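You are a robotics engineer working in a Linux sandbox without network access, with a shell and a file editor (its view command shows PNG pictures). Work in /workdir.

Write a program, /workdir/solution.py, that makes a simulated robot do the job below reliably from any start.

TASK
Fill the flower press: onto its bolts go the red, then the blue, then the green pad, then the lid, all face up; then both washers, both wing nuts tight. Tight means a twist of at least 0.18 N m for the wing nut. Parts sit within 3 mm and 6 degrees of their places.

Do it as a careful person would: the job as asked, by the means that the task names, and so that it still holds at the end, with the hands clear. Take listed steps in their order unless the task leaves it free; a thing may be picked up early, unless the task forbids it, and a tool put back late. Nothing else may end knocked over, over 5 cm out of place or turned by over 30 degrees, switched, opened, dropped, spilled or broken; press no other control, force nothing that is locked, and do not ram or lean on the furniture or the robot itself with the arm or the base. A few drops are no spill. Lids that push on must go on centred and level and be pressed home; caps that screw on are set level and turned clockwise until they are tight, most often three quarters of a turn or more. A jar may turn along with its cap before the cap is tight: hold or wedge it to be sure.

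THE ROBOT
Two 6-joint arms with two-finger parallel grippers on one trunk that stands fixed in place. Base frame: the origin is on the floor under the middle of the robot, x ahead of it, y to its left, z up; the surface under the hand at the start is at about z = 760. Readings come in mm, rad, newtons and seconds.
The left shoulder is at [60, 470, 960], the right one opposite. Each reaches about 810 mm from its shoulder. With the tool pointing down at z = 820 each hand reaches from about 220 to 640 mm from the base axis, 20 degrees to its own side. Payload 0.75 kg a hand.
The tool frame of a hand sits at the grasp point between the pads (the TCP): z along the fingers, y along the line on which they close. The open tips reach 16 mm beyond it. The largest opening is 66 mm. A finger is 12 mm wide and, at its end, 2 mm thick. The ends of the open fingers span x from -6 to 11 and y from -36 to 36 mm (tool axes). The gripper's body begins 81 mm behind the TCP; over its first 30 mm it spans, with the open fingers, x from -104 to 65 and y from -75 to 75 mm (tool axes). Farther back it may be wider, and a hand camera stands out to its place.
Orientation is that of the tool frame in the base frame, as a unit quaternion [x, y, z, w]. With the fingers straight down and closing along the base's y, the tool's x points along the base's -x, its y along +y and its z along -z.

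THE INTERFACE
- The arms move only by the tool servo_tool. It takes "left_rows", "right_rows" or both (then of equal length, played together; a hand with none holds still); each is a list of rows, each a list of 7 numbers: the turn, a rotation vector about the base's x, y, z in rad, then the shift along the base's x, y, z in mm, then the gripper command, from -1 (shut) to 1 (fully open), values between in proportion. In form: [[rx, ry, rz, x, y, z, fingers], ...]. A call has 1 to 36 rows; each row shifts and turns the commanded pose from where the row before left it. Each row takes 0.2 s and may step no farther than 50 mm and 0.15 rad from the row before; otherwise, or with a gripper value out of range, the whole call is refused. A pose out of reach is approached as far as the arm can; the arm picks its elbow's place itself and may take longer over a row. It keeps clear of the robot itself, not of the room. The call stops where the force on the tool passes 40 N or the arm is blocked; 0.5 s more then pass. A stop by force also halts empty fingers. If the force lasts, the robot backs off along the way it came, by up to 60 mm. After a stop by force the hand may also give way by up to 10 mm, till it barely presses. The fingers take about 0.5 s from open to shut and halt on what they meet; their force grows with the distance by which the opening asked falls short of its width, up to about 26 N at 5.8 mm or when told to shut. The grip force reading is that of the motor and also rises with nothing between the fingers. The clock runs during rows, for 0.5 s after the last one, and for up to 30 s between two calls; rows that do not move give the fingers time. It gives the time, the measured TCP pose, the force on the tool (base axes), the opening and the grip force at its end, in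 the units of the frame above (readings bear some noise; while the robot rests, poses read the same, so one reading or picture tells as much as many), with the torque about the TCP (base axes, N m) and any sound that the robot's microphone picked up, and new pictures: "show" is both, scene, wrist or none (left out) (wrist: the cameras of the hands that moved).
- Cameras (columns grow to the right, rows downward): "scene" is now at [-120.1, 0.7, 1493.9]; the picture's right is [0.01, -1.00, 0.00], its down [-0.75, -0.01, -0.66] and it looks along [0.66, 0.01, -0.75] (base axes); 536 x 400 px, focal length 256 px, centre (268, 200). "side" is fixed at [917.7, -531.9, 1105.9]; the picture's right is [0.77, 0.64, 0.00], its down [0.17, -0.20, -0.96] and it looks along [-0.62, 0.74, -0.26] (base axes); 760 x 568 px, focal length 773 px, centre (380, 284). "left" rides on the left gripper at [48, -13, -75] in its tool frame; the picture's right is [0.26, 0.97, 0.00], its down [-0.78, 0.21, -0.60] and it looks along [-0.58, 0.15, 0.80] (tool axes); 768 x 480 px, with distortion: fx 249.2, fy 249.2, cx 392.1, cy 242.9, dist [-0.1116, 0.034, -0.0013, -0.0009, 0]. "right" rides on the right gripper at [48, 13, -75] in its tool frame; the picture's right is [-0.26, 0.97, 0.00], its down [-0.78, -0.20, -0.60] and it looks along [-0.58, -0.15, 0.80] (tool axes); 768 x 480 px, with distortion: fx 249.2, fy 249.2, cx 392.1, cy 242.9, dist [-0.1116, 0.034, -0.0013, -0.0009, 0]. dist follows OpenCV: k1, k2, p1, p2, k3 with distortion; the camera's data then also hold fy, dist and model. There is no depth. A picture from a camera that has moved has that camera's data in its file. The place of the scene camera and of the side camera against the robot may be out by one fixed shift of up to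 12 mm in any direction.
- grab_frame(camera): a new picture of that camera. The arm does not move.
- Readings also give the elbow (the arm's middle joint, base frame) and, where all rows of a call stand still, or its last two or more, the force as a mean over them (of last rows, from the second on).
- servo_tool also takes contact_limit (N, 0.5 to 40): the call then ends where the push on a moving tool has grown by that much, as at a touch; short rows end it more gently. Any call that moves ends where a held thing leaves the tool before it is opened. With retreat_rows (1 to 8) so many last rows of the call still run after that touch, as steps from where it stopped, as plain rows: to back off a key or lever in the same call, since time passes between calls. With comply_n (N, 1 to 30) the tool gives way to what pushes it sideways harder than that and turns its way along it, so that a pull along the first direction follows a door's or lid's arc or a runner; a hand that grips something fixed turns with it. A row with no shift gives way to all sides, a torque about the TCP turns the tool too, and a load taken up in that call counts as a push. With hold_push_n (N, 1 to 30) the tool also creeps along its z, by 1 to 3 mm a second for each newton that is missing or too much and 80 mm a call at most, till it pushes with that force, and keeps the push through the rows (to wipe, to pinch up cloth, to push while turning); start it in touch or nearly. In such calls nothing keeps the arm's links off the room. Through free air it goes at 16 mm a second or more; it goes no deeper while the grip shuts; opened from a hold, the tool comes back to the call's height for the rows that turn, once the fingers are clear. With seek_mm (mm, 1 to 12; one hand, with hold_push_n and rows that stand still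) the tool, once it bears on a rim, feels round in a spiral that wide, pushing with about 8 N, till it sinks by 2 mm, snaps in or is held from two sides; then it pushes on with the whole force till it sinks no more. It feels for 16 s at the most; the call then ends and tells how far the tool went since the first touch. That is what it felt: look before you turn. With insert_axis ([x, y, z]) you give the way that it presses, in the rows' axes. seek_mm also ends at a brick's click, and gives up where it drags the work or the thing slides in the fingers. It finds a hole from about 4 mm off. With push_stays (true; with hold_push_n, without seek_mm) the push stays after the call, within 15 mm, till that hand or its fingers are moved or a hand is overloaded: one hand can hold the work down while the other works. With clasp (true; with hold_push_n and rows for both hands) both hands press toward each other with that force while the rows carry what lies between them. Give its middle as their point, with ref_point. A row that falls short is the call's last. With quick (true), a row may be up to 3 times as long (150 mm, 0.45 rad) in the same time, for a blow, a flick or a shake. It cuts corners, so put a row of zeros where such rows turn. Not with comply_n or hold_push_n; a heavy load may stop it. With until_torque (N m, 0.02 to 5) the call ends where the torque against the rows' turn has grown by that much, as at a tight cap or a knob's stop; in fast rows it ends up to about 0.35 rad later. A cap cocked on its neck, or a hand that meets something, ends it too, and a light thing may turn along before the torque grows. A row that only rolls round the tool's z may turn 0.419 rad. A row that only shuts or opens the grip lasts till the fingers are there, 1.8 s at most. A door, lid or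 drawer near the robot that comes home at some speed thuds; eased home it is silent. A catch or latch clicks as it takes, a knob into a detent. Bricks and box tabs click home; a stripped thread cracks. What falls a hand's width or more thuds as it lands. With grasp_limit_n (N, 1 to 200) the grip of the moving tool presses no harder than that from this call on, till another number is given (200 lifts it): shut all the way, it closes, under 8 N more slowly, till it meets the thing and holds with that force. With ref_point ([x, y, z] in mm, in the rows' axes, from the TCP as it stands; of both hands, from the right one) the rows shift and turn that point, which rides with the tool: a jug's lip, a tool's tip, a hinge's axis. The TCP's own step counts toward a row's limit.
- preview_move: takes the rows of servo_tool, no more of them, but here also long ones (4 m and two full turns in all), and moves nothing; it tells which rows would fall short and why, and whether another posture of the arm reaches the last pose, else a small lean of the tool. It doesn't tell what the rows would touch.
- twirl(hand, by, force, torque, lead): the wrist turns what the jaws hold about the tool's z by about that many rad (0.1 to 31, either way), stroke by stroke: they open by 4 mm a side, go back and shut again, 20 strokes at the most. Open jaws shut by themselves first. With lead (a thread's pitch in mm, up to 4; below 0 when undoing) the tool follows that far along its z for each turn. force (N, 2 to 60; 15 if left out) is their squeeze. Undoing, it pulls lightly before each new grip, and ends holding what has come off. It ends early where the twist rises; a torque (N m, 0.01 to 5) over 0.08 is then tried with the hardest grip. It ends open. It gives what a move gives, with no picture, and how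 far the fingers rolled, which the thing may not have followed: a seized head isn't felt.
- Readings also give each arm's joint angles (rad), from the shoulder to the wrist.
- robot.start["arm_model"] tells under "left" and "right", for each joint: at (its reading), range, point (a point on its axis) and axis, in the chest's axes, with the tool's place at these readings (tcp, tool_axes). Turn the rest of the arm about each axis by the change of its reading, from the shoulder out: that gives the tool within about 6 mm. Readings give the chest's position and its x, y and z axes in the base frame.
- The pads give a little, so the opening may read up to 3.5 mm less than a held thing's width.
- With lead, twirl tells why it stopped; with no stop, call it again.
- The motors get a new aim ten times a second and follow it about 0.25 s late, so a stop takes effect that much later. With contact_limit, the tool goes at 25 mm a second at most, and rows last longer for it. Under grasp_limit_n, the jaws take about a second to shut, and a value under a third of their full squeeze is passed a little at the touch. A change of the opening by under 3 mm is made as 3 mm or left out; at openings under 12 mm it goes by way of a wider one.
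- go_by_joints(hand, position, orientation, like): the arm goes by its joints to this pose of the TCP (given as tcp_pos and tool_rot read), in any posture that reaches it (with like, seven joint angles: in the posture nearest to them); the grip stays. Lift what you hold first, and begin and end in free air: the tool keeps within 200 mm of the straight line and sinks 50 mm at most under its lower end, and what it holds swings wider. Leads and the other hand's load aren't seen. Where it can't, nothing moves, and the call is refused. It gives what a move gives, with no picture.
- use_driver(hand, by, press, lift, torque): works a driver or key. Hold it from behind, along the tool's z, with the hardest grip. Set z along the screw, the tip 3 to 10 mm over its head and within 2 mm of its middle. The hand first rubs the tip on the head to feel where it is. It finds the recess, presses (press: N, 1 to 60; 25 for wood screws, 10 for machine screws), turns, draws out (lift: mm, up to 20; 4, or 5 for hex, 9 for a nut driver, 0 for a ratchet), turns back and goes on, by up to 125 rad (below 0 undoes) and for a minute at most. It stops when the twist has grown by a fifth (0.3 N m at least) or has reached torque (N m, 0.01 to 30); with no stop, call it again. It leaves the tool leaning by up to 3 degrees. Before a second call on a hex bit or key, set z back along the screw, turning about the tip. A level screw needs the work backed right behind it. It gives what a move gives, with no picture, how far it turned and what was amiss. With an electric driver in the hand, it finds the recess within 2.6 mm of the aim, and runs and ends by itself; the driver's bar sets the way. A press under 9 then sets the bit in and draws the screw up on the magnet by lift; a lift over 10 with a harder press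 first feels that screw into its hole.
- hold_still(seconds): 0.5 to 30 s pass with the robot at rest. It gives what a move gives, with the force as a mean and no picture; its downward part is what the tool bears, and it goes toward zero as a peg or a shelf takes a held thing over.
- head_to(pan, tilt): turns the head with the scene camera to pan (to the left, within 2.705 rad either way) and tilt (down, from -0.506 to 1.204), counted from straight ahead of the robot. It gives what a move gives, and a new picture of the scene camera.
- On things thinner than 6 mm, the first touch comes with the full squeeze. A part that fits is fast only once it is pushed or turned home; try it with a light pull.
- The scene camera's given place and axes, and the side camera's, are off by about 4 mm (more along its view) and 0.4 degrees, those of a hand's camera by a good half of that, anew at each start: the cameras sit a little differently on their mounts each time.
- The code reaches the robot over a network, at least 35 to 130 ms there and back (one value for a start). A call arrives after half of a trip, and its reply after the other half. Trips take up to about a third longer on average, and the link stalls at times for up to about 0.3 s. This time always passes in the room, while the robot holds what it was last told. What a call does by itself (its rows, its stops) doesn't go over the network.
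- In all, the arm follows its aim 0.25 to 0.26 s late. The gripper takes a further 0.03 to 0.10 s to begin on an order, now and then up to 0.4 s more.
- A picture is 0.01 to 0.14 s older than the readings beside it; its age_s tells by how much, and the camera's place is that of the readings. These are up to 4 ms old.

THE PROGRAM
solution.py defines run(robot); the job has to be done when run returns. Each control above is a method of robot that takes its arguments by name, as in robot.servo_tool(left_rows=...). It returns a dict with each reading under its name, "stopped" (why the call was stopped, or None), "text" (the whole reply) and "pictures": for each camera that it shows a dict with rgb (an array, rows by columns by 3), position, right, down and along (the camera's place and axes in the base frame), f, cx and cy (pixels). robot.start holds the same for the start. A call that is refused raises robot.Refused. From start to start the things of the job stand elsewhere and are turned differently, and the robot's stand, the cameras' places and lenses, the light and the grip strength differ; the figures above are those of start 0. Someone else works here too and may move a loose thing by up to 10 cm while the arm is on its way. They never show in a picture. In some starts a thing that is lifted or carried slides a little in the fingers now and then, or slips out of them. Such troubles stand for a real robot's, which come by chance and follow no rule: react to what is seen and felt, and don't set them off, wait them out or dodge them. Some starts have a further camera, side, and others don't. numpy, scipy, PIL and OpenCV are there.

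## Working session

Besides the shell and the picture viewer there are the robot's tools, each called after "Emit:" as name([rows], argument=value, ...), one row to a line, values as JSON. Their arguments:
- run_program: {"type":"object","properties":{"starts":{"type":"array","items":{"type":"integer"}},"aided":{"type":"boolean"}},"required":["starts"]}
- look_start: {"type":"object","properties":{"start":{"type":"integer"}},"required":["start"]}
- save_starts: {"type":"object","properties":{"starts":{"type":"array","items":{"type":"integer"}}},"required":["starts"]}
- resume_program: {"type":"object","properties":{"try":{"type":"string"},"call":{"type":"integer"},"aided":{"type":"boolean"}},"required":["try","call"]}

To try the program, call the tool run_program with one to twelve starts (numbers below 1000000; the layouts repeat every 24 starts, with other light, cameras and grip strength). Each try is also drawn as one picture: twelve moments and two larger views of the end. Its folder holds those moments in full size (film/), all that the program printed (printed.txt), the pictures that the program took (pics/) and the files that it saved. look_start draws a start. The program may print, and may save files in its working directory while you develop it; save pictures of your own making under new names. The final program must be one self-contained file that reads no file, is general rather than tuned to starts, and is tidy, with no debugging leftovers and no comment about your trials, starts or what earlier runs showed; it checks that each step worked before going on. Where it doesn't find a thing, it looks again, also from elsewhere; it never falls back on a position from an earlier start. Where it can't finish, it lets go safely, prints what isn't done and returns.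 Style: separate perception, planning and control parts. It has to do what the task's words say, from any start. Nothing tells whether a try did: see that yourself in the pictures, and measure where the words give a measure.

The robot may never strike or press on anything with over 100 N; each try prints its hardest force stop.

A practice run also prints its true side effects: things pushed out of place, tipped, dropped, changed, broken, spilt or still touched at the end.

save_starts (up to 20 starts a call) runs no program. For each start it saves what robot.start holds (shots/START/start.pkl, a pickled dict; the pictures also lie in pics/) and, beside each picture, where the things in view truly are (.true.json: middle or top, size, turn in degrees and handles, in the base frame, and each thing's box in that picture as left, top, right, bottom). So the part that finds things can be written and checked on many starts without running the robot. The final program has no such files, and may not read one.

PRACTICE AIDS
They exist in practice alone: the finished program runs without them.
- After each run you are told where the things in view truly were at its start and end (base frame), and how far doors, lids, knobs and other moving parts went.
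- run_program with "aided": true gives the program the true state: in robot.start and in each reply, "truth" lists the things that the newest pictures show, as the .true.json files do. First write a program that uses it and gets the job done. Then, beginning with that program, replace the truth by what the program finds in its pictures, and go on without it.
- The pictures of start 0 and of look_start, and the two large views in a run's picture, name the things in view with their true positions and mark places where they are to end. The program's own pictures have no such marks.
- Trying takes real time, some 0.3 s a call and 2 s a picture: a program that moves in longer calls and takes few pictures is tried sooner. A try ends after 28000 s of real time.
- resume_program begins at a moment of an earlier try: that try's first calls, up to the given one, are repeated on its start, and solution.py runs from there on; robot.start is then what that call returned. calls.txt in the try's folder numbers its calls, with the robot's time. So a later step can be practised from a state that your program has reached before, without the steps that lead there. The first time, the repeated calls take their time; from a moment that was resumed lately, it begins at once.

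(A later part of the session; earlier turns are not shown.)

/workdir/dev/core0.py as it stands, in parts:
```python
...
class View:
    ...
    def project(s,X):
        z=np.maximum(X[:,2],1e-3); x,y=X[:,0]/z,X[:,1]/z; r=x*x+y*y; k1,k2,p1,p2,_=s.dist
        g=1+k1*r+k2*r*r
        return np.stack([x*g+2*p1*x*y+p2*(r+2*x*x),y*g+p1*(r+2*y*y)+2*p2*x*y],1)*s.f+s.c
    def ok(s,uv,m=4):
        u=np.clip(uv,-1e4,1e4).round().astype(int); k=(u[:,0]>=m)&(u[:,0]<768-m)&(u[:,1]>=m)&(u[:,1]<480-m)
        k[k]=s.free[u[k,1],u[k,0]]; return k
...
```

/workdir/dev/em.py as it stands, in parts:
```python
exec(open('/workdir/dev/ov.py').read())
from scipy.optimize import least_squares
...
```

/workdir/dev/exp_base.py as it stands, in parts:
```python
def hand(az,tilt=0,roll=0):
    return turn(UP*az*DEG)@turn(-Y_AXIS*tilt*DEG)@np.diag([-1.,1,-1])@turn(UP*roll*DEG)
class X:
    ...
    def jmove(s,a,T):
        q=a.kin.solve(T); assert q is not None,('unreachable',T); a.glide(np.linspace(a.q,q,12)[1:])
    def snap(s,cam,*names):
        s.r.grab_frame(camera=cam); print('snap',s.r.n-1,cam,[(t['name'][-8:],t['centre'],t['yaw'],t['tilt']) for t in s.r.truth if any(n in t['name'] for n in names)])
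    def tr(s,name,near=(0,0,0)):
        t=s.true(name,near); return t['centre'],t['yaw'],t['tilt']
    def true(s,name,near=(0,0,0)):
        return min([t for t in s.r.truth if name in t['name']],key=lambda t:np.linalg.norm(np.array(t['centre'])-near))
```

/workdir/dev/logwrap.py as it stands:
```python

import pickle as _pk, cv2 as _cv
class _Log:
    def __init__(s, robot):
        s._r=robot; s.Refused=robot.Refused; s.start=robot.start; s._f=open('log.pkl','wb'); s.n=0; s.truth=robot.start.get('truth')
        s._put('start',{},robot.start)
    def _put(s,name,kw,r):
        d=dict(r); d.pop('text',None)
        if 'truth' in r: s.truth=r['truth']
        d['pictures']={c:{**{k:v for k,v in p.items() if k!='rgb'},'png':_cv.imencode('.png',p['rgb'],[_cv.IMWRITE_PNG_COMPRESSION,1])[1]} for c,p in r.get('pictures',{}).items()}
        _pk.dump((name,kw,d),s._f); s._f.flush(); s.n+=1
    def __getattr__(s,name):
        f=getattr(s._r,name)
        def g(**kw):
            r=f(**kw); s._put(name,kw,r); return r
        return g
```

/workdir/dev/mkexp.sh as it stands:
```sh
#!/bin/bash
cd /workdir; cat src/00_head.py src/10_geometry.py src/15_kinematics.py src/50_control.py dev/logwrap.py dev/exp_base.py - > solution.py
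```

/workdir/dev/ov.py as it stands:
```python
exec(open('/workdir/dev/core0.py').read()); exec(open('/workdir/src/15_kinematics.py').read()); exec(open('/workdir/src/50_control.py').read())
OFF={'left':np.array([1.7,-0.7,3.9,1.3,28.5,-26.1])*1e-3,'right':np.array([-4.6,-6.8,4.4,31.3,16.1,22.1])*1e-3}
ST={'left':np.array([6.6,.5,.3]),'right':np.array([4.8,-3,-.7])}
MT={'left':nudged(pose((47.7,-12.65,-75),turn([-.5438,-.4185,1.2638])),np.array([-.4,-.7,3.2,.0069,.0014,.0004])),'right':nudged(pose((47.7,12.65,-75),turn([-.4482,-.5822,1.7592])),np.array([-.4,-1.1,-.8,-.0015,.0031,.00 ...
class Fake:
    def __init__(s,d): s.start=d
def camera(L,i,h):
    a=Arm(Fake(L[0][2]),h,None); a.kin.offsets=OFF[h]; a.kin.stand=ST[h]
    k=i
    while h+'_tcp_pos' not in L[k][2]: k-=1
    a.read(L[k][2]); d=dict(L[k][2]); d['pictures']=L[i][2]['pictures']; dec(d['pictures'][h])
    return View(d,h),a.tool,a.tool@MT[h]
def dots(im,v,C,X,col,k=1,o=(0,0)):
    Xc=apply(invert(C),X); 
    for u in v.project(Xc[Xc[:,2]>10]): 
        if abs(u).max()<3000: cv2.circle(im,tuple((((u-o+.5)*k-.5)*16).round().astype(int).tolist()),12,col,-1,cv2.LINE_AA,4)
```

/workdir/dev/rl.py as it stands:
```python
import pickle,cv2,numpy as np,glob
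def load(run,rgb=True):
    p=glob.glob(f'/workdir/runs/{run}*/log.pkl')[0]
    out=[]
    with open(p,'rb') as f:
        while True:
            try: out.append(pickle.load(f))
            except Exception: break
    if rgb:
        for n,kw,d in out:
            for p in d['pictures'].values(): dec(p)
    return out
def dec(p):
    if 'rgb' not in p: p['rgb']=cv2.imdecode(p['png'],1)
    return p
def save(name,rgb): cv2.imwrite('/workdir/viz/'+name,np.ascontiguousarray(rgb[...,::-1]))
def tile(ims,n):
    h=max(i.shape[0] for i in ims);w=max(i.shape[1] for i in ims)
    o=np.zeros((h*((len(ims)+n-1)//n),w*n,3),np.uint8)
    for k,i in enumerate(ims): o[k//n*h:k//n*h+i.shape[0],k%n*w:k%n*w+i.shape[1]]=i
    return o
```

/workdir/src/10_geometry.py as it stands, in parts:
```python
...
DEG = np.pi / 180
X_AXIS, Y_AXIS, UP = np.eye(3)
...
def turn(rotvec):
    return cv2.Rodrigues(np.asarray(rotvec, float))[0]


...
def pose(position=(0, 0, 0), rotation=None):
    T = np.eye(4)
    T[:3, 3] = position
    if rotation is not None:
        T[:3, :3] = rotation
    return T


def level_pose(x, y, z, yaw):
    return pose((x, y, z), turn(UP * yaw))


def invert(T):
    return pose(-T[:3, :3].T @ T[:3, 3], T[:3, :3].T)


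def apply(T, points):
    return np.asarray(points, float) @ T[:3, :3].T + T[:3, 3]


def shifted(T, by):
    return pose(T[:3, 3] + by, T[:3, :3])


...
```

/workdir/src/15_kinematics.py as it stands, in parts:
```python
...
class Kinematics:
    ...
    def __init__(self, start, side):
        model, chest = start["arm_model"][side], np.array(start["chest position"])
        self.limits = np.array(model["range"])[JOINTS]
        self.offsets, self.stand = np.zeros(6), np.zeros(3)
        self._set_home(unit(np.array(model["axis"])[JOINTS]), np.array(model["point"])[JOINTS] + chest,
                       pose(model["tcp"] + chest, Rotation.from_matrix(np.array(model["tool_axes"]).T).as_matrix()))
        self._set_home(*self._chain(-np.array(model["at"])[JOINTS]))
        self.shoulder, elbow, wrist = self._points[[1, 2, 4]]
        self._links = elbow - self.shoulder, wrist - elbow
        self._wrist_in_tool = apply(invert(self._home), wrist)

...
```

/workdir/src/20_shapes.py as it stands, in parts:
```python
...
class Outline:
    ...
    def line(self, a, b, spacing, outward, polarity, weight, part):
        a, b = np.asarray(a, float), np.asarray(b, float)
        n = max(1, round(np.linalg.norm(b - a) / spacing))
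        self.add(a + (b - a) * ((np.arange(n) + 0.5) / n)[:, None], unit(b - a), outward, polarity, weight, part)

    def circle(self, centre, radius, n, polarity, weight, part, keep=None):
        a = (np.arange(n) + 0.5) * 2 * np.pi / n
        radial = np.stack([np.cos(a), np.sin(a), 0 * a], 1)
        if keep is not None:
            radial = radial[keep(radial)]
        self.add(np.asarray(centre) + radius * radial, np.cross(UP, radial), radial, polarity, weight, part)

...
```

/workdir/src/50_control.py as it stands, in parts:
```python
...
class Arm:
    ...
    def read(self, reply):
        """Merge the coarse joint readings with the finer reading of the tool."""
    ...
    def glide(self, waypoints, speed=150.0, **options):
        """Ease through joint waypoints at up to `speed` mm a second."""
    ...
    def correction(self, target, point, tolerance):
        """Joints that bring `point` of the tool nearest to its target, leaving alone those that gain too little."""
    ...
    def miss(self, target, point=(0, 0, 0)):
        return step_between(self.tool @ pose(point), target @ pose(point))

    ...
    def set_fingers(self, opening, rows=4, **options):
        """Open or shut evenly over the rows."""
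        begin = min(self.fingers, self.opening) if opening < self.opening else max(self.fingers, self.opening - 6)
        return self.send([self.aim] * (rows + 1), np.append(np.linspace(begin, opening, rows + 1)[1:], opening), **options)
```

```bash
cd /workdir; cat dev/core0.py dev/ba1.py; cat /tmp/lay.py; tail -n 8 runs/009_start0/calls.txt | cut -c1-200; python3 -c "
import json
for t in json.load(open('shots/0/pics/000_scene.true.json')) if isinstance(json.load(open('shots/0/pics/000_scene.true.json')),list) else json.load(open('shots/0/pics/000_scene.true.json')).items(): print(t)
" | cut -c1-400
```

```text
import sys; sys.path.insert(0,'/workdir/dev')
from rl import *
for f in ('00_head','10_geometry','20_shapes'): exec(open(f'/workdir/src/{f}.py').read())
np.set_printoptions(precision=2,suppress=True,linewidth=200)
class View:
    def __init__(s,d,h):
        p=d['pictures'][h]; s.rgb=p['rgb']; s.h=h; s.d=d
        s.f=np.array([p['f'],p['fy']]); s.c=np.array([p['cx'],p['cy']])-0.5; s.dist=np.array(p['dist'],float)
        s.C=pose(p['position'],Rotation.from_matrix(np.array([p['right'],p['down'],p['along']]).T).as_matrix())
        s.T=pose(d[h+'_tcp_pos'],Rotation.from_quat(d[h+'_tool_rot']).as_matrix())
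        s.q=np.array(d[h+'_joint angles'])[[0,1,3,4,5,6]]
        y=cv2.cvtColor(s.rgb.astype(np.float32),cv2.COLOR_RGB2YCrCb)
        s.img=cv2.GaussianBlur(y,(0,0),0.6)
        sm=cv2.GaussianBlur(y,(0,0),1.5)
        dark=((sm[...,0]<75)&(np.hypot(sm[...,1],sm[...,2])<5.5)).astype(np.uint8)
        dark=cv2.morphologyEx(dark,cv2.MORPH_OPEN,np.ones((5,5)))
        n,l=cv2.connectedComponents(dark); keep=np.isin(l,np.setdiff1d(l[-1],[0]))
        s.free=cv2.dilate(keep.astype(np.uint8),np.ones((11,11)))==0
    def project(s,X):
        z=np.maximum(X[:,2],1e-3); x,y=X[:,0]/z,X[:,1]/z; r=x*x+y*y; k1,k2,p1,p2,_=s.dist
        g=1+k1*r+k2*r*r
        return np.stack([x*g+2*p1*x*y+p2*(r+2*x*x),y*g+p1*(r+2*y*y)+2*p2*x*y],1)*s.f+s.c
    def ok(s,uv,m=4):
        u=np.clip(uv,-1e4,1e4).round().astype(int); k=(u[:,0]>=m)&(u[:,0]<768-m)&(u[:,1]>=m)&(u[:,1]<480-m)
        k[k]=s.free[u[k,1],u[k,0]]; return k
def place(v,C,shape,T,others=()):
    M=invert(C)@T; o=shape.outline(invert(M)[:3,3]); X=apply(M,o.point)
    k=(X[:,2]>20)&v.ok(v.project(X))
    for s2,T2 in others:
        k&=~s2.hides(apply(invert(T2),C[:3,3]),apply(invert(T2)@T,o.point))
    o.select(k); X=X[k]; o.uv=v.project(X); o.depth=X[:,2]
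    t=unit(v.project(X+0.05*o.tangent@M[:3,:3].T)-o.uv); n=np.stack([t[:,1],-t[:,0]],1)
    w=(v.project(X+0.05*unit(o.outward)@M[:3,:3].T)-o.uv)/0.05; o.scale=(w*n).sum(1)
    o.n=n*np.where(o.scale<0,-1,1)[:,None]; o.t=t; o.scale=np.abs(o.scale)
    return o
def strength(v,o,reach,step=0.25):
    s=np.arange(-reach-0.5,reach+0.51,step)
    g=0
    for a in (-1,0,1):
        m=((o.uv+a*0.7*o.t)[:,None]+s[None,:,None]*o.n[:,None]).astype(np.float32)
        g=g+cv2.remap(v.img,m[...,0],m[...,1],cv2.INTER_CUBIC,borderMode=cv2.BORDER_REPLICATE)/3
    k=int(round(1/step)); d=g[:,k:]-g[:,:-k]
    e=np.sqrt(d[...,0]**2+2*(d[...,1]**2+d[...,2]**2))
    e=np.where(o.polarity[:,None]*d[...,0]<0,0,e)
    return (s[k:]+s[:-k])/2,e
def measure(v,o,reach):
    s,e=strength(v,o,reach)
    pk=(e[:,1:-1]>e[:,:-2])&(e[:,1:-1]>=e[:,2:])&(e[:,1:-1]>5)
    sc=np.where(pk,np.sqrt(e[:,1:-1])*np.exp(-0.5*(s[1:-1]/(0.6*reach))**2),0)
    j=sc.argmax(1)+1; i=np.arange(len(j)); a,b,c=e[i,j-1],e[i,j],e[i,j+1]
    off=s[j]+0.25*np.clip((a-c)/(2*np.minimum(a-2*b+c,-1e-6)),-.5,.5)
    return off,sc.max(1)>0,b
__name__='x'
exec(open('/workdir/dev/ba0.py').read())
for v,(C,g,t) in zip(views,pickle.load(open('/tmp/cf.pkl','rb'))): v.Cf=C; v.good=g
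views=[v for v in views if v.good>200]
P=['SLAB_LENGTH','SLAB_WIDTH','PAPER_LENGTH','PAPER_WIDTH','BOLT_X','BOLT_RADIUS','BOLT_TOP','HOLE_RADIUS','WASHER_RADIUS','WASHER_BORE','PH','LH','BH','WH','f','fy','cx','cy','k1','k2','bias']
val={'PH':9.,'LH':12.,'BH':14.,'WH':7.,'bias':0.}
def dshape(name,s,o):
    p=o.point; D=np.zeros_like(p); part=o.part; box=np.isin(part,['top','crease','foot','corner']); w=isinstance(s,Washer)
    if name=='SLAB_LENGTH' and not w: D[:,0]=box*p[:,0]/SLAB_LENGTH
    if name=='SLAB_WIDTH' and not w: D[:,1]=box*p[:,1]/SLAB_WIDTH
    if name=='PAPER_LENGTH': D[:,0]=(part=='paper')*p[:,0]/PAPER_LENGTH
    if name=='PAPER_WIDTH': D[:,1]=(part=='paper')*p[:,1]/PAPER_WIDTH
    if name=='BOLT_X' and not w: D[:,0]=np.isin(part,['hole','bolt','tip'])*np.sign(p[:,0])
    if name=='BOLT_RADIUS': D=np.isin(part,['bolt','tip'])[:,None]*o.outward
    if name=='BOLT_TOP': D[:,2]=part=='tip'
    if name=='HOLE_RADIUS' and not w: D=(part=='hole')[:,None]*o.outward
    if name=='WASHER_BORE' and w: D=(part=='hole')[:,None]*o.outward
    if name=='WASHER_RADIUS' and w: D=(part!='hole')[:,None]*o.outward
    if name==hname(s): D[:,2]=np.isin(part,['top','crease','hole','paper'])
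    return D
def hname(s): return 'WH' if isinstance(s,Washer) else 'BH' if isinstance(s,Press) else 'PH' if s.paper else 'LH'
T0=[T.copy() for _,_,T in objs]
nv=len(views);no=len(objs);N=6*nv+6*no+len(P)
for it,reach in enumerate([4,4,3,3,3,2,2,2,2,2,2,2]):
    H=np.zeros((N,N));b=np.zeros(N);res={}
    for i,v in enumerate(views):
        for j,((n,s,T),o) in enumerate(zip(objs,outl(v,v.Cf))):
            if len(o.uv)==0: continue
            off,ok,e=measure(v,o,reach)
            yi=cv2.remap(v.img[...,0],*(o.uv-1.5*o.n).astype(np.float32).T[:,:,None],1)[:,0];yo=cv2.remap(v.img[...,0],*(o.uv+1.5*o.n).astype(np.float32).T[:,:,None],1)[:,0]
            con=(yi-yo)/(yi+yo+1); off=off-val['bias']*con
            w=ok*o.weight/(1+(off/(0.2*reach))**2)/(0.3)**2*np.minimum(1,o.scale)*(o.depth<260)
            Jo,Jc=jac(v,v.Cf,T,o); Js=np.stack([(Jo[:,:3]*(dshape(p,s,o)@T[:3,:3].T)).sum(1) for p in P],1)
            X=apply(invert(v.Cf)@T,o.point); xy=X[:,:2]/X[:,2:]; r=(xy**2).sum(1)
            Js[:,-7]=((o.uv-v.c)/v.f*o.n).sum(1); Js[:,-6]=((o.uv-v.c)/v.f*o.n)[:,1]; Js[:,-5:-3]=o.n; Js[:,-3]=(xy*v.f*o.n).sum(1)*r; Js[:,-2]=Js[:,-3]*r; Js[:,-1]=con
            Jm=np.hstack([Jc,Jo,Js]); ix=np.r_[6*i:6*i+6,6*nv+6*j:6*nv+6*j+6,N-len(P):N]
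            H[np.ix_(ix,ix)]+=Jm.T@(w[:,None]*Jm); b[ix]+=Jm.T@(w*off)
            for pt in set(o.part): res.setdefault(hname(s)+pt,[]).append(off[ok&(o.part==pt)&(o.scale>0.8)])
    for j,(n,s,T) in enumerate(objs):
        W=np.diag(1/np.array([.3,.3,.3,1e-4,1e-4,.005])**2); ix=np.r_[6*nv+6*j:6*nv+6*j+6]; H[np.ix_(ix,ix)]+=W; b[ix]+=W@step_between(T,T0[j])
    H+=np.eye(N)*1e-3
    d=np.linalg.solve(H,b)
    for i,v in enumerate(views):
        v.Cf=nudged(v.Cf,d[6*i:6*i+6]); v.f=v.f+d[-7]+[0,d[-6]]; v.c=v.c+d[-5:-3]; v.dist[:2]+=d[-3:-1]
    for j,o in enumerate(objs): o[2]=nudged(o[2],d[6*nv+6*j:6*nv+6*j+6])
    for p,x in zip(P,d[-len(P):]):
        if p in val: val[p]+=x
        elif p.isupper(): globals()[p]+=x
    for n,s,T in objs: s.height=val[hname(s)]
print({p:round(float(val[p] if p in val else globals()[p]),2) for p in P if p.isupper() or p in val},v.f,v.c,v.dist*100)
for n,s,T in objs: print(n,T[:3,3],yaw_of(T)/DEG)
for k,r in sorted(res.items()):
    r=np.concatenate(r); print(k,len(r),'%.2f %.2f'%(np.median(r),1.48*np.median(abs(r-np.median(r)))),end=' | ')
Cv=np.linalg.inv(H)
pickle.dump([(v.i,v.h,v.C,v.T,v.q,v.Cf,Cv[6*i:6*i+6,6*i:6*i+6]) for i,v in enumerate(views)],open('/tmp/cf2.pkl','wb'))
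print()
for i,v in enumerate(views): print(v.i,v.h,v.q,step_between(v.C,v.Cf)*[1,1,1,1e3,1e3,1e3],np.sqrt(np.diag(Cv)[6*i:6*i+3].sum()).round(2))
import json,pickle,glob,os,sys
for s in map(int,sys.argv[1:]):
    seen=[]
    for f in glob.glob(f'shots/{s}/pics/*.true.json'):
        for x in json.load(open(f))['things']:
            x.pop('box',None)
            if x not in seen: seen.append(x)
    print(s, os.path.exists(f'shots/{s}/pics/000_side.png'))
    short={'flower press base':'base','poppy pad':'R','cornflower pad':'B','blotter pad':'G','flower press lid':'LID','thick washer':'w','wing nut':'nut','drying board':'board'}
    out=[]
    for x in seen:
        if 'size' in x and x['name'] in short:
            out.append(f"{short[x['name']]}{[int(v) for v in x['centre']]} y{int(x['yaw'])} t{x['tilt']}".replace(', ',','))
        else: out.append(str(x))
    print('   ',' | '.join(out))
153 254.5 s servo_tool
154 256.1 s servo_tool
155 256.3 s grab_frame
156 258.9 s servo_tool
157 260.8 s servo_tool
158 262.8 s servo_tool
159 263.0 s grab_frame
160 263.1 s grab_frame
('time_s', 0.0)
('things', [{'name': 'flower press base', 'centre': [499.0, 78.0, 794.0], 'size': [180.0, 50.0, 69.0], 'yaw': -88.0, 'tilt': 0, 'foot_top_z': [760.0, 829.0], 'box': [227, 190, 276, 209]}, {'name': 'poppy pad', 'centre': [334.0, -28.0, 777.0], 'size': [180.0, 50.0, 9.0], 'yaw': -92.0, 'tilt': 0, 'foot_top_z': [773.0, 782.0], 'box': [253, 230, 309, 247]}, {'name': 'cornflower pad', 'centre': [419.0,
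```

View /workdir/start0/pics/000_side.png

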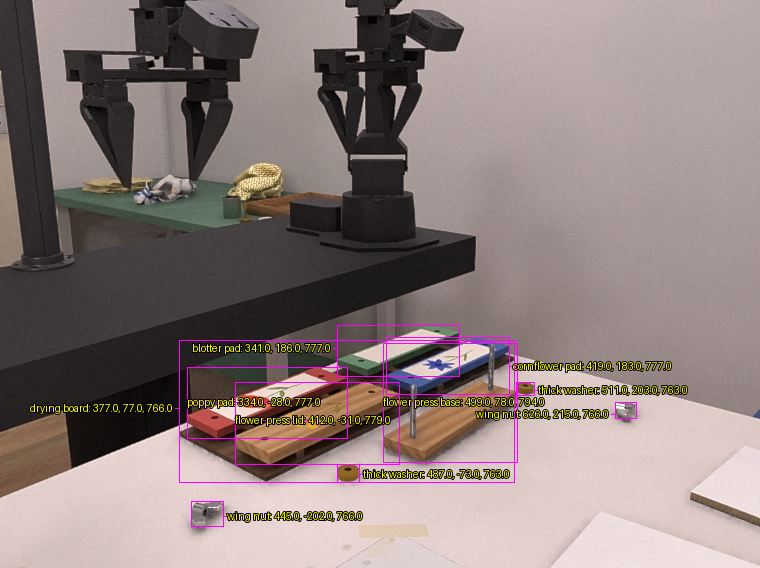

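```bash
cd /workdir; cat > /tmp/n.py <<'E'
exec(open('/workdir/dev/ov.py').read())
L=load('005',False)
ims=[]
for h,idx,P in (('left',range(17,24),(626,215,766)),('right',range(42,54),(445,-202,766))):
    for i in idx:
        if h not in L[i][2]['pictures']: continue
        v,T,C=camera(L,i,h); X=apply(invert(C),[P]); u=v.project(X)[0]
        print(i,h,u,X[0,2],C[:3,3]-P)
        if X[0,2]<10 or not v.ok(u[None])[0]: continue
        w=int(249*50/X[0,2]); im=cv2.resize(cv2.getRectSubPix(v.rgb,(w,w),tuple(u.tolist())),(320,320),interpolation=cv2.INTER_CUBIC)
        cv2.putText(im,str(i),(5,25),0,0.9,(255,0,0),2); ims.append(im)
save('a.png',tile(ims,4))
for t in L[0][2]['truth']: 
    if 'nut' in t['name']: print(t)
E
python3 /tmp/n.py; python3 /tmp/lay.py $(seq 0 23) | grep -v -E 'True|False' | tr '|' '\n' | grep nut | paste - - | cat -n
```

```text
17 left [404.76 164.57] 150.49096091417263 [-101.45   42.51  113.43]
18 left [401.   180.31] 121.37389584169242 [-87.08  37.35  81.86]
19 left [429.03 169.95] 116.06934160807984 [-49.34  75.86  82.21]
20 left [360.71 147.82] 107.76149363073179 [-79.77 -24.35  81.04]
21 left [375.   184.17] 115.89378550834385 [-48.93 -27.38 105.31]
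22 left [396.35 166.07] 115.86486263211373 [  4.49  -7.89 120.96]
42 right [390.48 153.45] 188.52031381482425 [-48.77 -18.05 193.6 ]
43 right [394.68 178.41] 132.4528906163959 [-45.78 -16.78 127.83]
44 right [384.37 185.81] 131.15139168274902 [-13.21 -52.7  123.12]
45 right [376.32 176.69] 128.1264909138015 [ 34.42 -41.52 121.36]
46 right [400.31 191.39] 126.62257144122452 [-46.76 -18.55 119.16]
47 right [409.97 180.38] 120.62480260792563 [-34.96  27.62 116.44]
48 right [401.87 163.68] 116.83174605063925 [ 10.52  40.71 115.3 ]
49 right [411.39 213.61] 124.5936211684774 [ 12.98   0.95 125.14]
50 right [412.29 160.19] 107.31501691539304 [-77.89 -25.43  78.53]
51 right [367.48 129.43] 110.51374345783199 [ 14.49 -80.91  90.54]
52 right [392.95 233.16] 137.10668161855313 [ -9.54 -15.55 135.98]
53 right [498.  173.7] 209.2207466073192 [-90.27 -69.11 206.92]
{'name': 'wing nut', 'centre': [626.0, 215.0, 766.0], 'size': [34.0, 13.0, 18.0], 'yaw': 102.0, 'tilt': 90, 'foot_top_z': [760.0, 773.0]}
{'name': 'wing nut', 'centre': [445.0, -202.0, 766.0], 'size': [34.0, 13.0, 18.0], 'yaw': 110.0, 'tilt': 90, 'foot_top_z': [760.0, 773.0]}
     1	 nut[626,215,766] y102 t90 	 nut[445,-202,766] y110 t90 
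     2	 nut[488,269,766] y159 t90 	 nut[465,-110,766] y-2 t90 
     3	 nut[666,52,766] y-43 t90 	 nut[516,-56,766] y-30 t90 
     4	 nut[520,60,766] y85 t90 	 nut[444,-130,766] y-64 t90 
     5	 nut[559,172,766] y-142 t90 	 nut[462,-87,766] y-73 t90 
     6	 nut[595,251,766] y141 t90 	 nut[497,-137,769] y-14 t0 
     7	 nut[475,232,766] y-108 t90 	 nut[424,-236,766] y32 t90 
     8	 nut[624,199,766] y67 t90 	 nut[408,-205,766] y172 t90 
     9	 nut[598,65,766] y-53 t90 	 nut[521,-161,769] y-14 t0 
    10	 nut[519,107,766] y105 t90 	 nut[444,-117,766] y26 t90 
    11	 nut[589,252,766] y108 t90 	 nut[484,-170,766] y26 t90 
    12	 nut[593,194,766] y82 t90 	 nut[497,-67,766] y-140 t90 
    13	 nut[525,200,766] y-44 t90 	 nut[308,-144,766] y-13 t90 
    14	 nut[635,189,766] y-13 t90 	 nut[486,-174,766] y8 t90 
    15	 nut[535,285,766] y-154 t90 	 nut[476,-52,766] y-168 t90 
    16	 nut[662,231,766] y-170 t90 	 nut[504,-140,766] y6 t90 
    17	 nut[475,279,766] y97 t90 	 nut[428,-80,766] y110 t90 
    18	 nut[577,234,766] y21 t90 	 nut[484,-203,766] y-23 t90 
    19	 nut[591,12,766] y155 t90 	 nut[446,-96,766] y-15 t90 
    20	 nut[501,280,766] y-139 t90 	 nut[352,-168,766] y-31 t90 
    21	 nut[544,128,766] y124 t90 	 nut[452,-77,766] y53 t90 
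    22	 nut[649,198,766] y-23 t90 	 nut[457,-127,766] y-129 t90 
    23	 nut[579,265,766] y13 t90 	 nut[462,-60,766] y-89 t90 
    24	 nut[590,296,766] y-79 t90 	 nut[470,-200,766] y-178 t90 
```

View /workdir/viz/a.png

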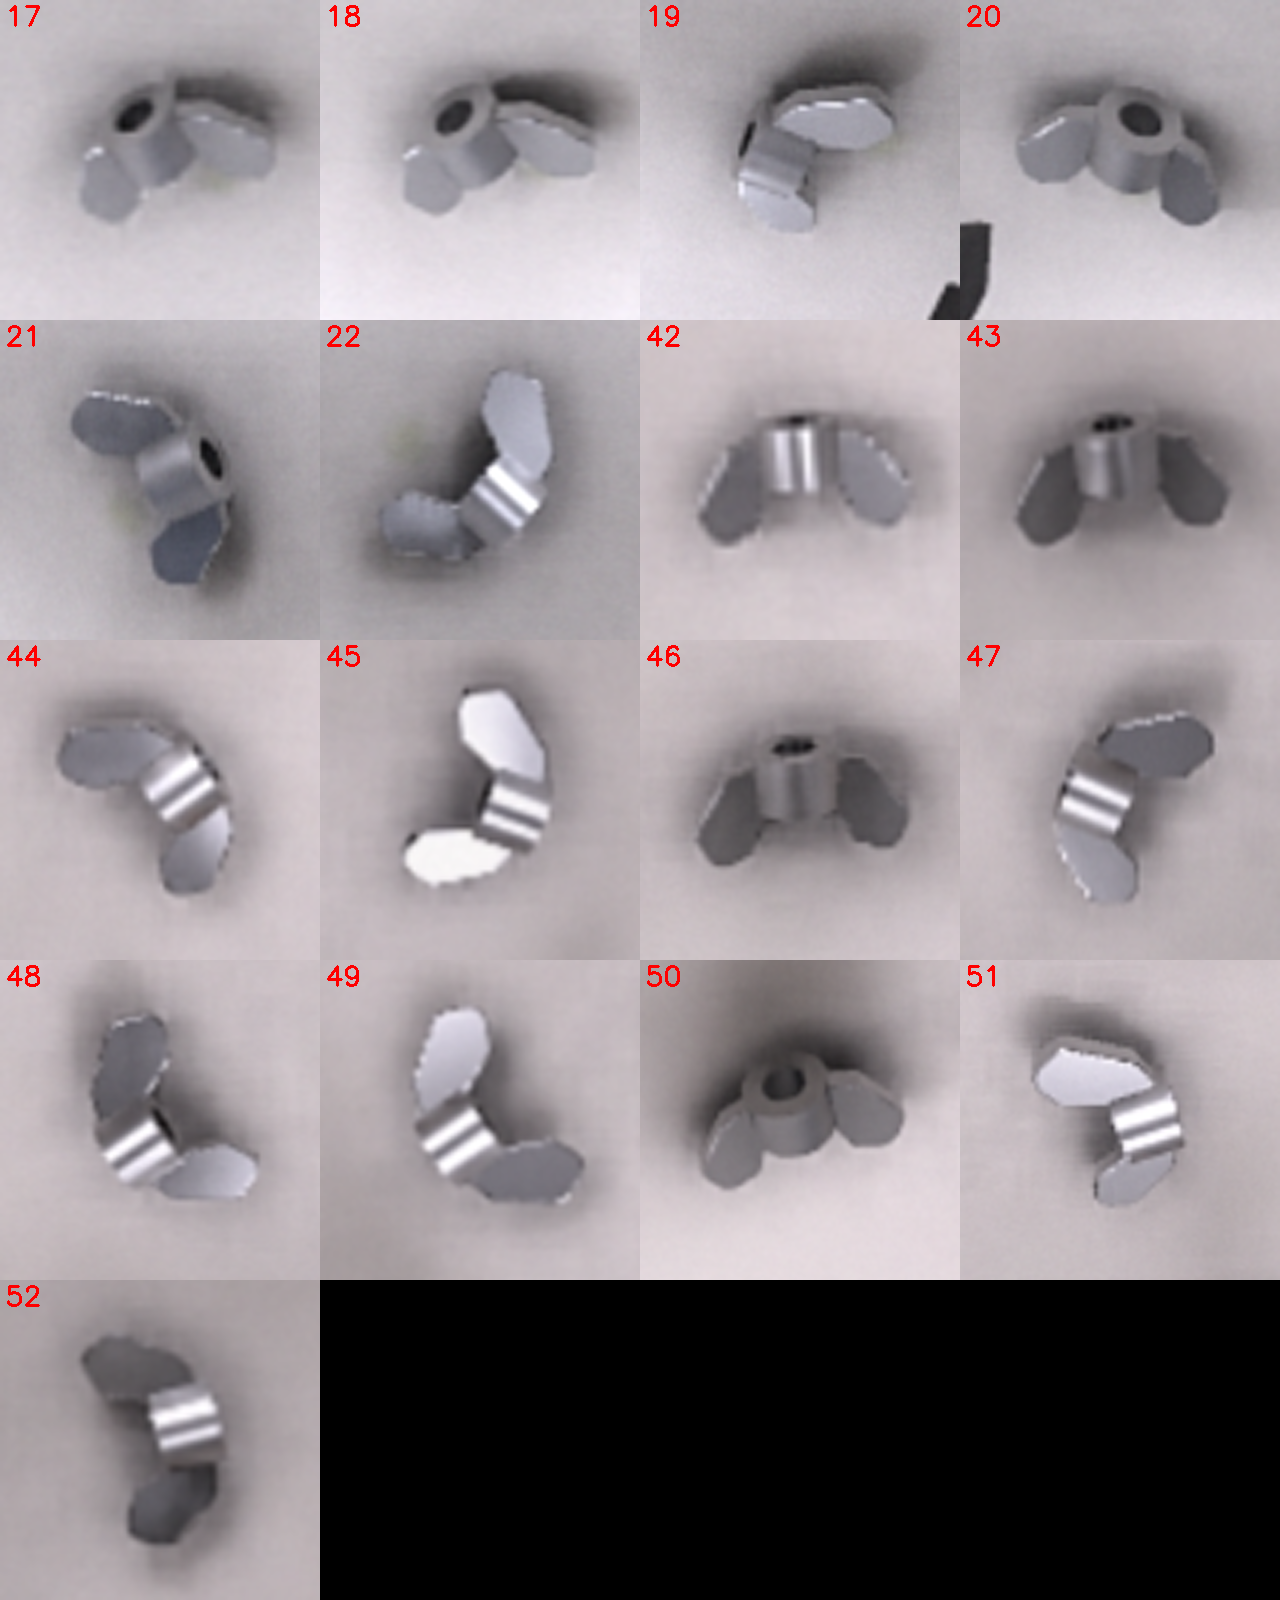

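```bash
cd /workdir; cat > /tmp/n2.py <<'E'
exec(open('/workdir/dev/ov.py').read())
L=load('005',False)
ims=[]
for h,idx,P,yaw in (('left',(22,21),(626,215,766.5),102),('right',(45,48,49,52),(445,-202,766.5),110)):
    for i in idx:
        v,T,C=camera(L,i,h)
        N=pose(P,turn(UP*yaw*DEG)@turn(X_AXIS*90*DEG))@pose((0,0,-9))
        gx,gz=np.meshgrid(np.arange(-24,24,.1),np.arange(28,-8,-.1))
        u=v.project(apply(invert(C)@N,np.stack([gx.ravel(),0*gx.ravel(),gz.ravel()],1))).astype(np.float32).reshape(*gx.shape,2)
        im=cv2.remap(v.rgb,u[...,0],u[...,1],cv2.INTER_CUBIC)
        for a in range(-20,21,5):
            for b in range(-5,26,5): cv2.circle(im,(240+a*10,280-b*10),2 if a and b else 3,(255,0,0),-1)
        cv2.putText(im,str(i)+str(apply(invert(N),C[:3,3]).round()),(5,25),0,0.7,(255,0,0),2); ims.append(im)
save('a.png',tile(ims,3))
E
python3 /tmp/n2.py
```

```text
(no output)
```

View /workdir/viz/a.png

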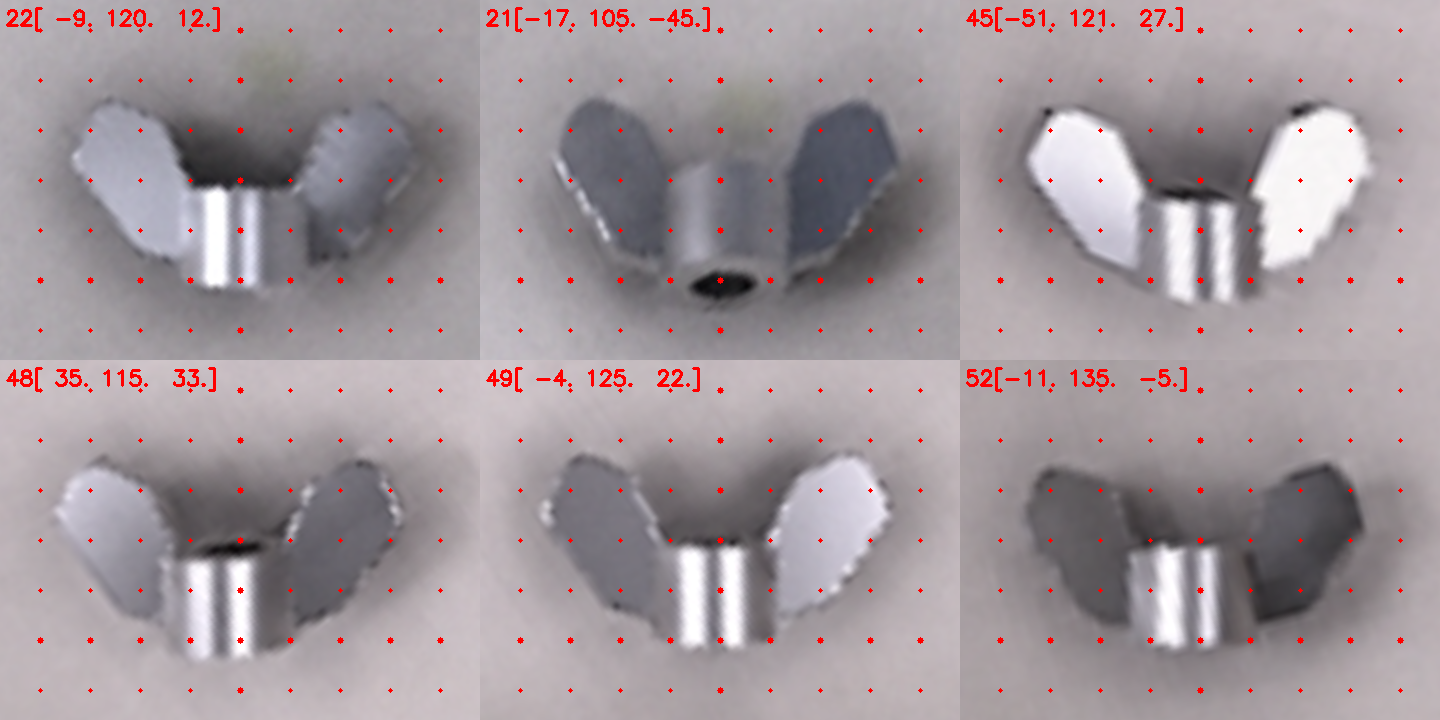

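```bash
cd /workdir; cat > /tmp/n3.py <<'E'
exec(open('/workdir/dev/ov.py').read())
ims=[]
for s in (0,2,3,12,13,18):
    d=pickle.load(open(f'shots/{s}/start.pkl','rb')); p=d['pictures']['scene']
    if s==0: print(d['arm_model']['left']['range'])
    gy,gx=np.meshgrid(np.arange(480,-480,-2.),np.arange(900,100,-2.))
    X=(np.stack([gx,gy,0*gx+760],-1)-p['position'])@np.array([p['right'],p['down'],p['along']]).T
    u=(X[...,:2]/X[...,2:]*p['f']+[p['cx'],p['cy']]-.5).astype(np.float32)
    im=cv2.remap(p['rgb'],u[...,0],u[...,1],cv2.INTER_CUBIC)
    for a in range(200,900,100):
        for b in range(-400,401,100): cv2.circle(im,((480-b)//2,(900-a)//2),1,(255,0,0),-1)
    for y in (470,-470): cv2.circle(im,((480-y)//2,420),590//2,(0,255,0),1)
    cv2.putText(im,str(s),(5,25),0,0.7,(255,0,0),2); ims.append(im)
save('a.png',tile(ims,3))
E
python3 /tmp/n3.py
```

```text
[[-3.05433, 3.05433], [-1.81514, 1.22173], [0.0, 0.0], [0.03491, 3.10669], [-3.05433, 3.05433], [-1.8326, 2.19911], [-3.05433, 3.05433]]
```

View /workdir/viz/a.png

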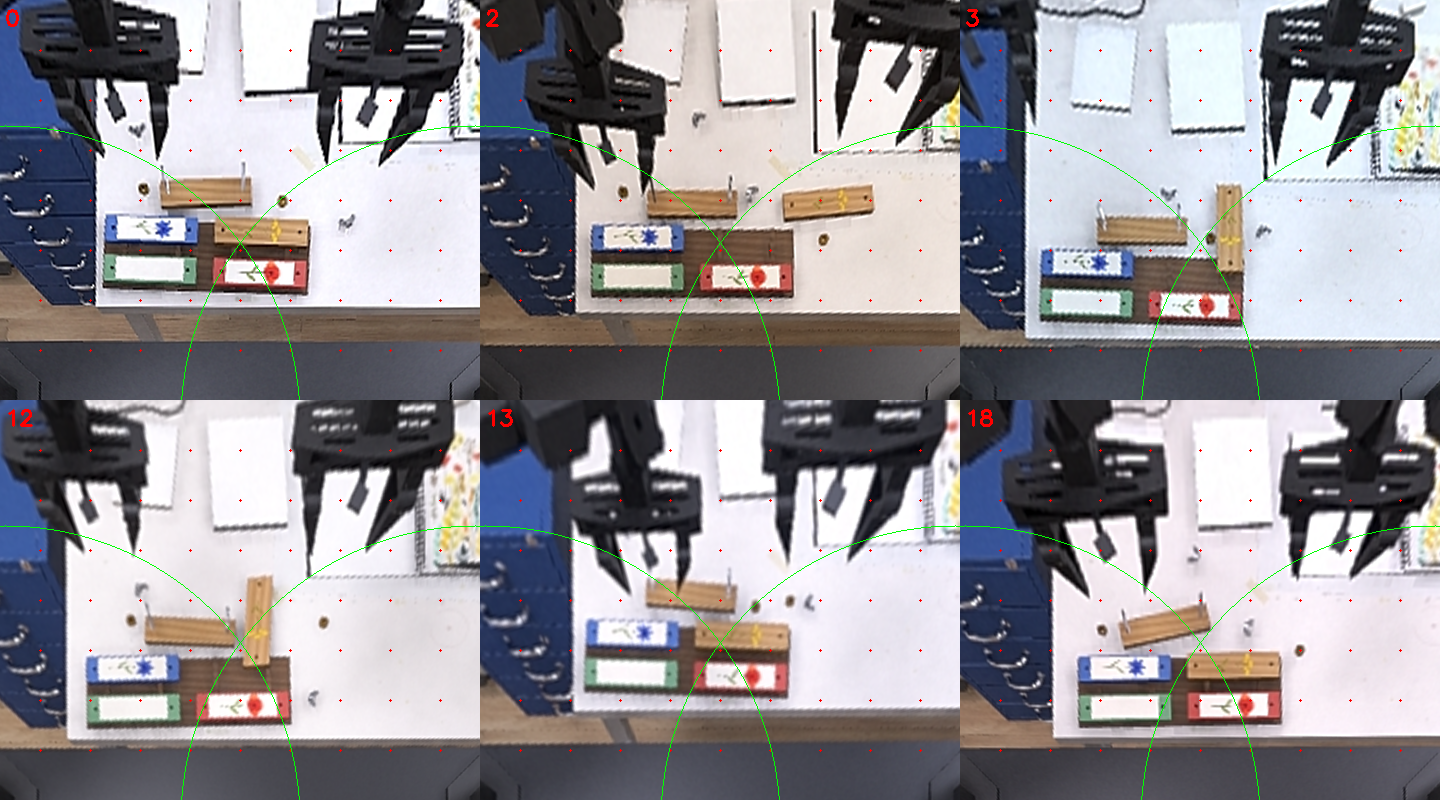

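```bash
cd /workdir; python3 - <<'E'
import pickle
d=pickle.load(open('shots/0/start.pkl','rb'))
s=open('dev/logwrap.py').read()
if '_AM' not in s:
    import json,numpy as np
    am=json.loads(json.dumps(d['arm_model'],default=lambda o:np.asarray(o).tolist()))
    s=s.replace("class _Log:","_AM="+repr(am)+"\nclass _Log:").replace("        s._r=robot;","        if 'arm_model' not in robot.start: print('no arm model'); robot.start['arm_model']=_AM\n        s._r=robot;")
    open('dev/logwrap.py','w').write(s)
E
dev/mkexp.sh <<'E'
def tipat(p,R): return pose(np.array(p,float)-16*R[:,2],R)
def run(robot):
    x=X(robot,('left',)); L=x.L
    B=level_pose(498.62,78.16,760,-87.88*DEG); bolt=apply(B,(-74,0,69))
    R=hand(-60)
    W=tipat((511.2,203.16,761.5),R)
    L.set_fingers(40); x.jmove(L,shifted(W,UP*90)); x.snap('left','washer','base'); x.line(L,shifted(W,UP*15)); x.snap('left')
    x.line(L,W,40); L.set_fingers(0,8); print('washer',L.opening,x.tr('washer',bolt))
    x.line(L,shifted(W,UP*85),settle=False); x.snap('left')
    for o in ((2.5,0),(0,2.5),(1.7,0),(0,1.7),(1,0),(0,1),(0,0)):
        T=tipat(bolt+R@[*o,0]+UP*1.5,R)
        x.line(L,shifted(T,UP*5),60); x.snap('left')
        for zz in (2,-1,-4,-7):
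            T2=shifted(T,UP*zz)
            L.glide([L.correction(T2,(0,0,10),(.4,.4,.8,.012,.012,.005))],20,learn=False); print(o,zz,L.miss(T2)*[1,1,1,1e3,1e3,1e3],L.force,x.tr('washer',bolt))
        x.snap('left','base')
        if o!=(0,0): x.line(L,shifted(L.tool,UP*14),30,settle=False,learn=False)
    x.line(L,shifted(T,UP*-15),30,settle=False,learn=False); L.set_fingers(50); x.line(L,shifted(T,UP*30),settle=False); x.snap('left','washer')
    # relocate the nut
    c=np.array([626,215,766.5])+3*turn(UP*12*DEG)@X_AXIS
    R=hand(12,20); G=pose(c-12.5*R[:,2],R)
    x.jmove(L,shifted(G,UP*85)); x.line(L,G@pose((0,0,-20))); x.snap('left','nut'); x.line(L,G,40); L.set_fingers(0,8); print('nut',L.opening,x.tr('nut',c)); x.snap('left')
    x.line(L,shifted(G,UP*40),settle=False); x.snap('left','nut')
    c=np.array([570,230,766.8]); R=hand(-90,20); R=turn(UP*78*DEG)@G[:3,:3]; G=pose(c-12.5*R[:,2],R)
    x.jmove(L,shifted(G,UP*40)); x.line(L,shifted(G,UP*6)); x.line(L,G,20,settle=False,learn=False); L.set_fingers(55,8);  x.line(L,shifted(G,UP*50),settle=False); x.snap('left','nut')
    t=x.true('nut',c); print(t); az=t['yaw']-90
    c=np.array([*t['centre'][:2],766.5])+3*turn(UP*az*DEG)@X_AXIS
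    R=hand(az+180,42); G=pose(c-14*R[:,2],R)
    x.jmove(L,shifted(G,UP*50)); x.line(L,G@pose((0,0,-25))); x.snap('left','nut'); x.line(L,G,40); x.snap('side'); L.set_fingers(0,8); print('nut',L.opening,x.tr('nut',c)); x.snap('left')
    x.line(L,shifted(G,UP*60),settle=False); x.snap('left','nut')
    R=hand(az+180,35,180); c[2]=760+13.5; G=pose(c-14*R[:,2],R)
    x.jmove(L,shifted(G,UP*60)); x.snap('left','nut'); x.line(L,shifted(G,UP*6)); x.line(L,G,20,settle=False,learn=False); x.snap('side','nut'); L.set_fingers(55,8);  x.line(L,shifted(G,UP*50),settle=False); x.snap('left','nut')
    x.jmove(L,tipat(c+UP*40,hand(-30))); x.snap('left','nut')
E
```

```text
(no output)
```

Emit:
resume_program(try="009_start0", call=160, aided=true)

```text
start 0: the program ran to its end; ended at 474 s after 137 calls; force stops 0; side effects: none; picture: runs/010_start0/film.png
truly, at the start (base frame, mm): flower press base middle [499.0, 78.0, 794.0], turned -88.0 degrees; poppy pad middle [334.0, -28.0, 777.0], turned -92.0 degrees; cornflower pad middle [419.0, 183.0, 777.0], turned -92.0 degrees; blotter pad middle [341.0, 186.0, 777.0], turned -92.0 degrees; flower press lid middle [412.0, -31.0, 779.0], turned -92.0 degrees; thick washer middle [511.0, 203.0, 763.0], turned 162.0 degrees; thick washer middle [487.0, -73.0, 763.0], turned 23.0 degrees; wing nut middle [626.0, 215.0, 766.0], turned 102.0 degrees; wing nut middle [445.0, -202.0, 766.0], turned 110.0 degrees; drying board middle [377.0, 77.0, 766.0], turned -92.0 degrees
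truly, at the end (base frame, mm): flower press base middle [501.0, 75.0, 794.0], turned -89.0 degrees; poppy pad middle [502.0, 74.0, 778.0], turned -88.0 degrees; cornflower pad middle [502.0, 74.0, 787.0], turned -89.0 degrees; blotter pad middle [501.0, 75.0, 796.0], turned -89.0 degrees; flower press lid middle [501.0, 74.0, 807.0], turned -89.0 degrees; thick washer middle [495.0, 154.0, 822.0], turned -150.0 degrees; thick washer middle [487.0, -73.0, 763.0], turned 23.0 degrees; wing nut middle [573.0, 231.0, 769.0], turned -10.0 degrees; wing nut middle [445.0, -202.0, 766.0], turned 110.0 degrees; drying board middle [377.0, 77.0, 766.0], turned -92.0 degrees; sketch block middle [825.0, 140.0, 764.0], turned -95.0 degrees; large paper block middle [805.0, -65.0, 765.0], turned -87.0 degrees; round brush middle [614.0, -525.0, 775.0], turned 90.0 degrees
truly, parts that move: sketchbook cover turns from 0 (shut) to 180 (open) degrees: 180 at the start, 180 to 180 on the way, 180 at the end
-1 [-0.4  0.3 -0.4 -3.7 -3.7  1. ] [ 4.8 -2.4  0. ] ([496.0, 154.0, 831.0], 160.0, 57)
(0, 1) -4 [ 0.4 -0.3 -1.8 -4.5 -6.2  0.4] [ 0.1 -0.3 -1.1] ([495.0, 154.0, 829.0], 160.0, 57)
(0, 1) -7 [ 0.1 -0.2 -2.9 -5.  -5.8  0.5] [-2.   1.2  2.1] ([496.0, 154.0, 828.0], 160.0, 57)
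snap 76 left [('ess base', [500.0, 75.0, 794.0], -89.0, 0)]
snap 81 left []
(0, 0) 2 [ 0.2  0.1  0.8  2.  -3.5  0.1] [-0.9  1.  -1.4] ([495.0, 153.0, 833.0], 161.0, 57)
(0, 0) -1 [ 0.6  0.2  0.1  1.4 -6.6 -0.2] [-0.1  1.  -0.6] ([494.0, 153.0, 830.0], 161.0, 57)
(0, 0) -4 [ 0.1 -0.6 -0.5 -2.1 -2.5  2. ] [ 1.3 -0.2 -0.1] ([495.0, 154.0, 828.0], 160.0, 57)
(0, 0) -7 [-0.3 -0.6 -2.6  1.7 -1.2 -0.3] [ 1.  -0.8  0.2] ([495.0, 154.0, 827.0], 161.0, 60)
snap 86 left [('ess base', [500.0, 75.0, 794.0], -89.0, 0)]
snap 90 left [('k washer', [495.0, 154.0, 822.0], -150.0, 90), ('k washer', [487.0, -73.0, 763.0], 23.0, 0)]
snap 93 left [('wing nut', [626.0, 215.0, 766.0], 102.0, 90), ('wing nut', [445.0, -202.0, 766.0], 110.0, 90)]
nut 32.8 ([626.0, 215.0, 766.0], 102.0, 90)
snap 97 left []
snap 99 left [('wing nut', [626.0, 214.0, 809.0], 102.0, 90), ('wing nut', [445.0, -202.0, 766.0], 110.0, 90)]
snap 106 left [('wing nut', [569.0, 227.0, 766.0], 178.0, 90), ('wing nut', [445.0, -202.0, 766.0], 110.0, 90)]
{'name': 'wing nut', 'centre': [569.0, 227.0, 766.0], 'size': [34.0, 13.0, 18.0], 'yaw': 178.0, 'tilt': 90, 'foot_top_z': [755.0, 777.0]}
snap 112 left [('wing nut', [569.0, 227.0, 766.0], 178.0, 90), ('wing nut', [445.0, -202.0, 766.0], 110.0, 90)]
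  move [569.4 239.4 776.9] first [-0.4 -1.9 -1.6  1.4  2.7 -1.4] after 6 [ -0.6   0.9  -1.4 -13.3   4.7   2.1]
snap 120 side []
STOP stopped in row 5 (left hand): the held thing left the tool; the commanded pose is now the measured one
nut 20.3 ([565.0, 228.0, 766.0], -167.0, 90)
snap 122 left []
snap 124 left [('wing nut', [560.0, 225.0, 819.0], -154.0, 90), ('wing nut', [445.0, -202.0, 766.0], 110.0, 90)]
snap 126 left [('wing nut', [577.0, 226.0, 827.0], -10.0, 31), ('wing nut', [445.0, -202.0, 766.0], 110.0, 90)]
  move [569.4 238.  791. ] first [ 0.6 -0.8  1.5 -0.9 -0.5 -4.8] after 3 [-0.2 -0.   1.2  3.9  9.1 -0.5]
snap 132 side [('wing nut', [578.0, 228.0, 771.0], -8.0, 33), ('wing nut', [445.0, -202.0, 766.0], 110.0, 90)]
snap 135 left [('wing nut', [573.0, 231.0, 769.0], -10.0, 0), ('wing nut', [445.0, -202.0, 766.0], 110.0, 90)]
snap 137 left [('wing nut', [573.0, 231.0, 769.0], -10.0, 0), ('wing nut', [445.0, -202.0, 766.0], 110.0, 90)]
```

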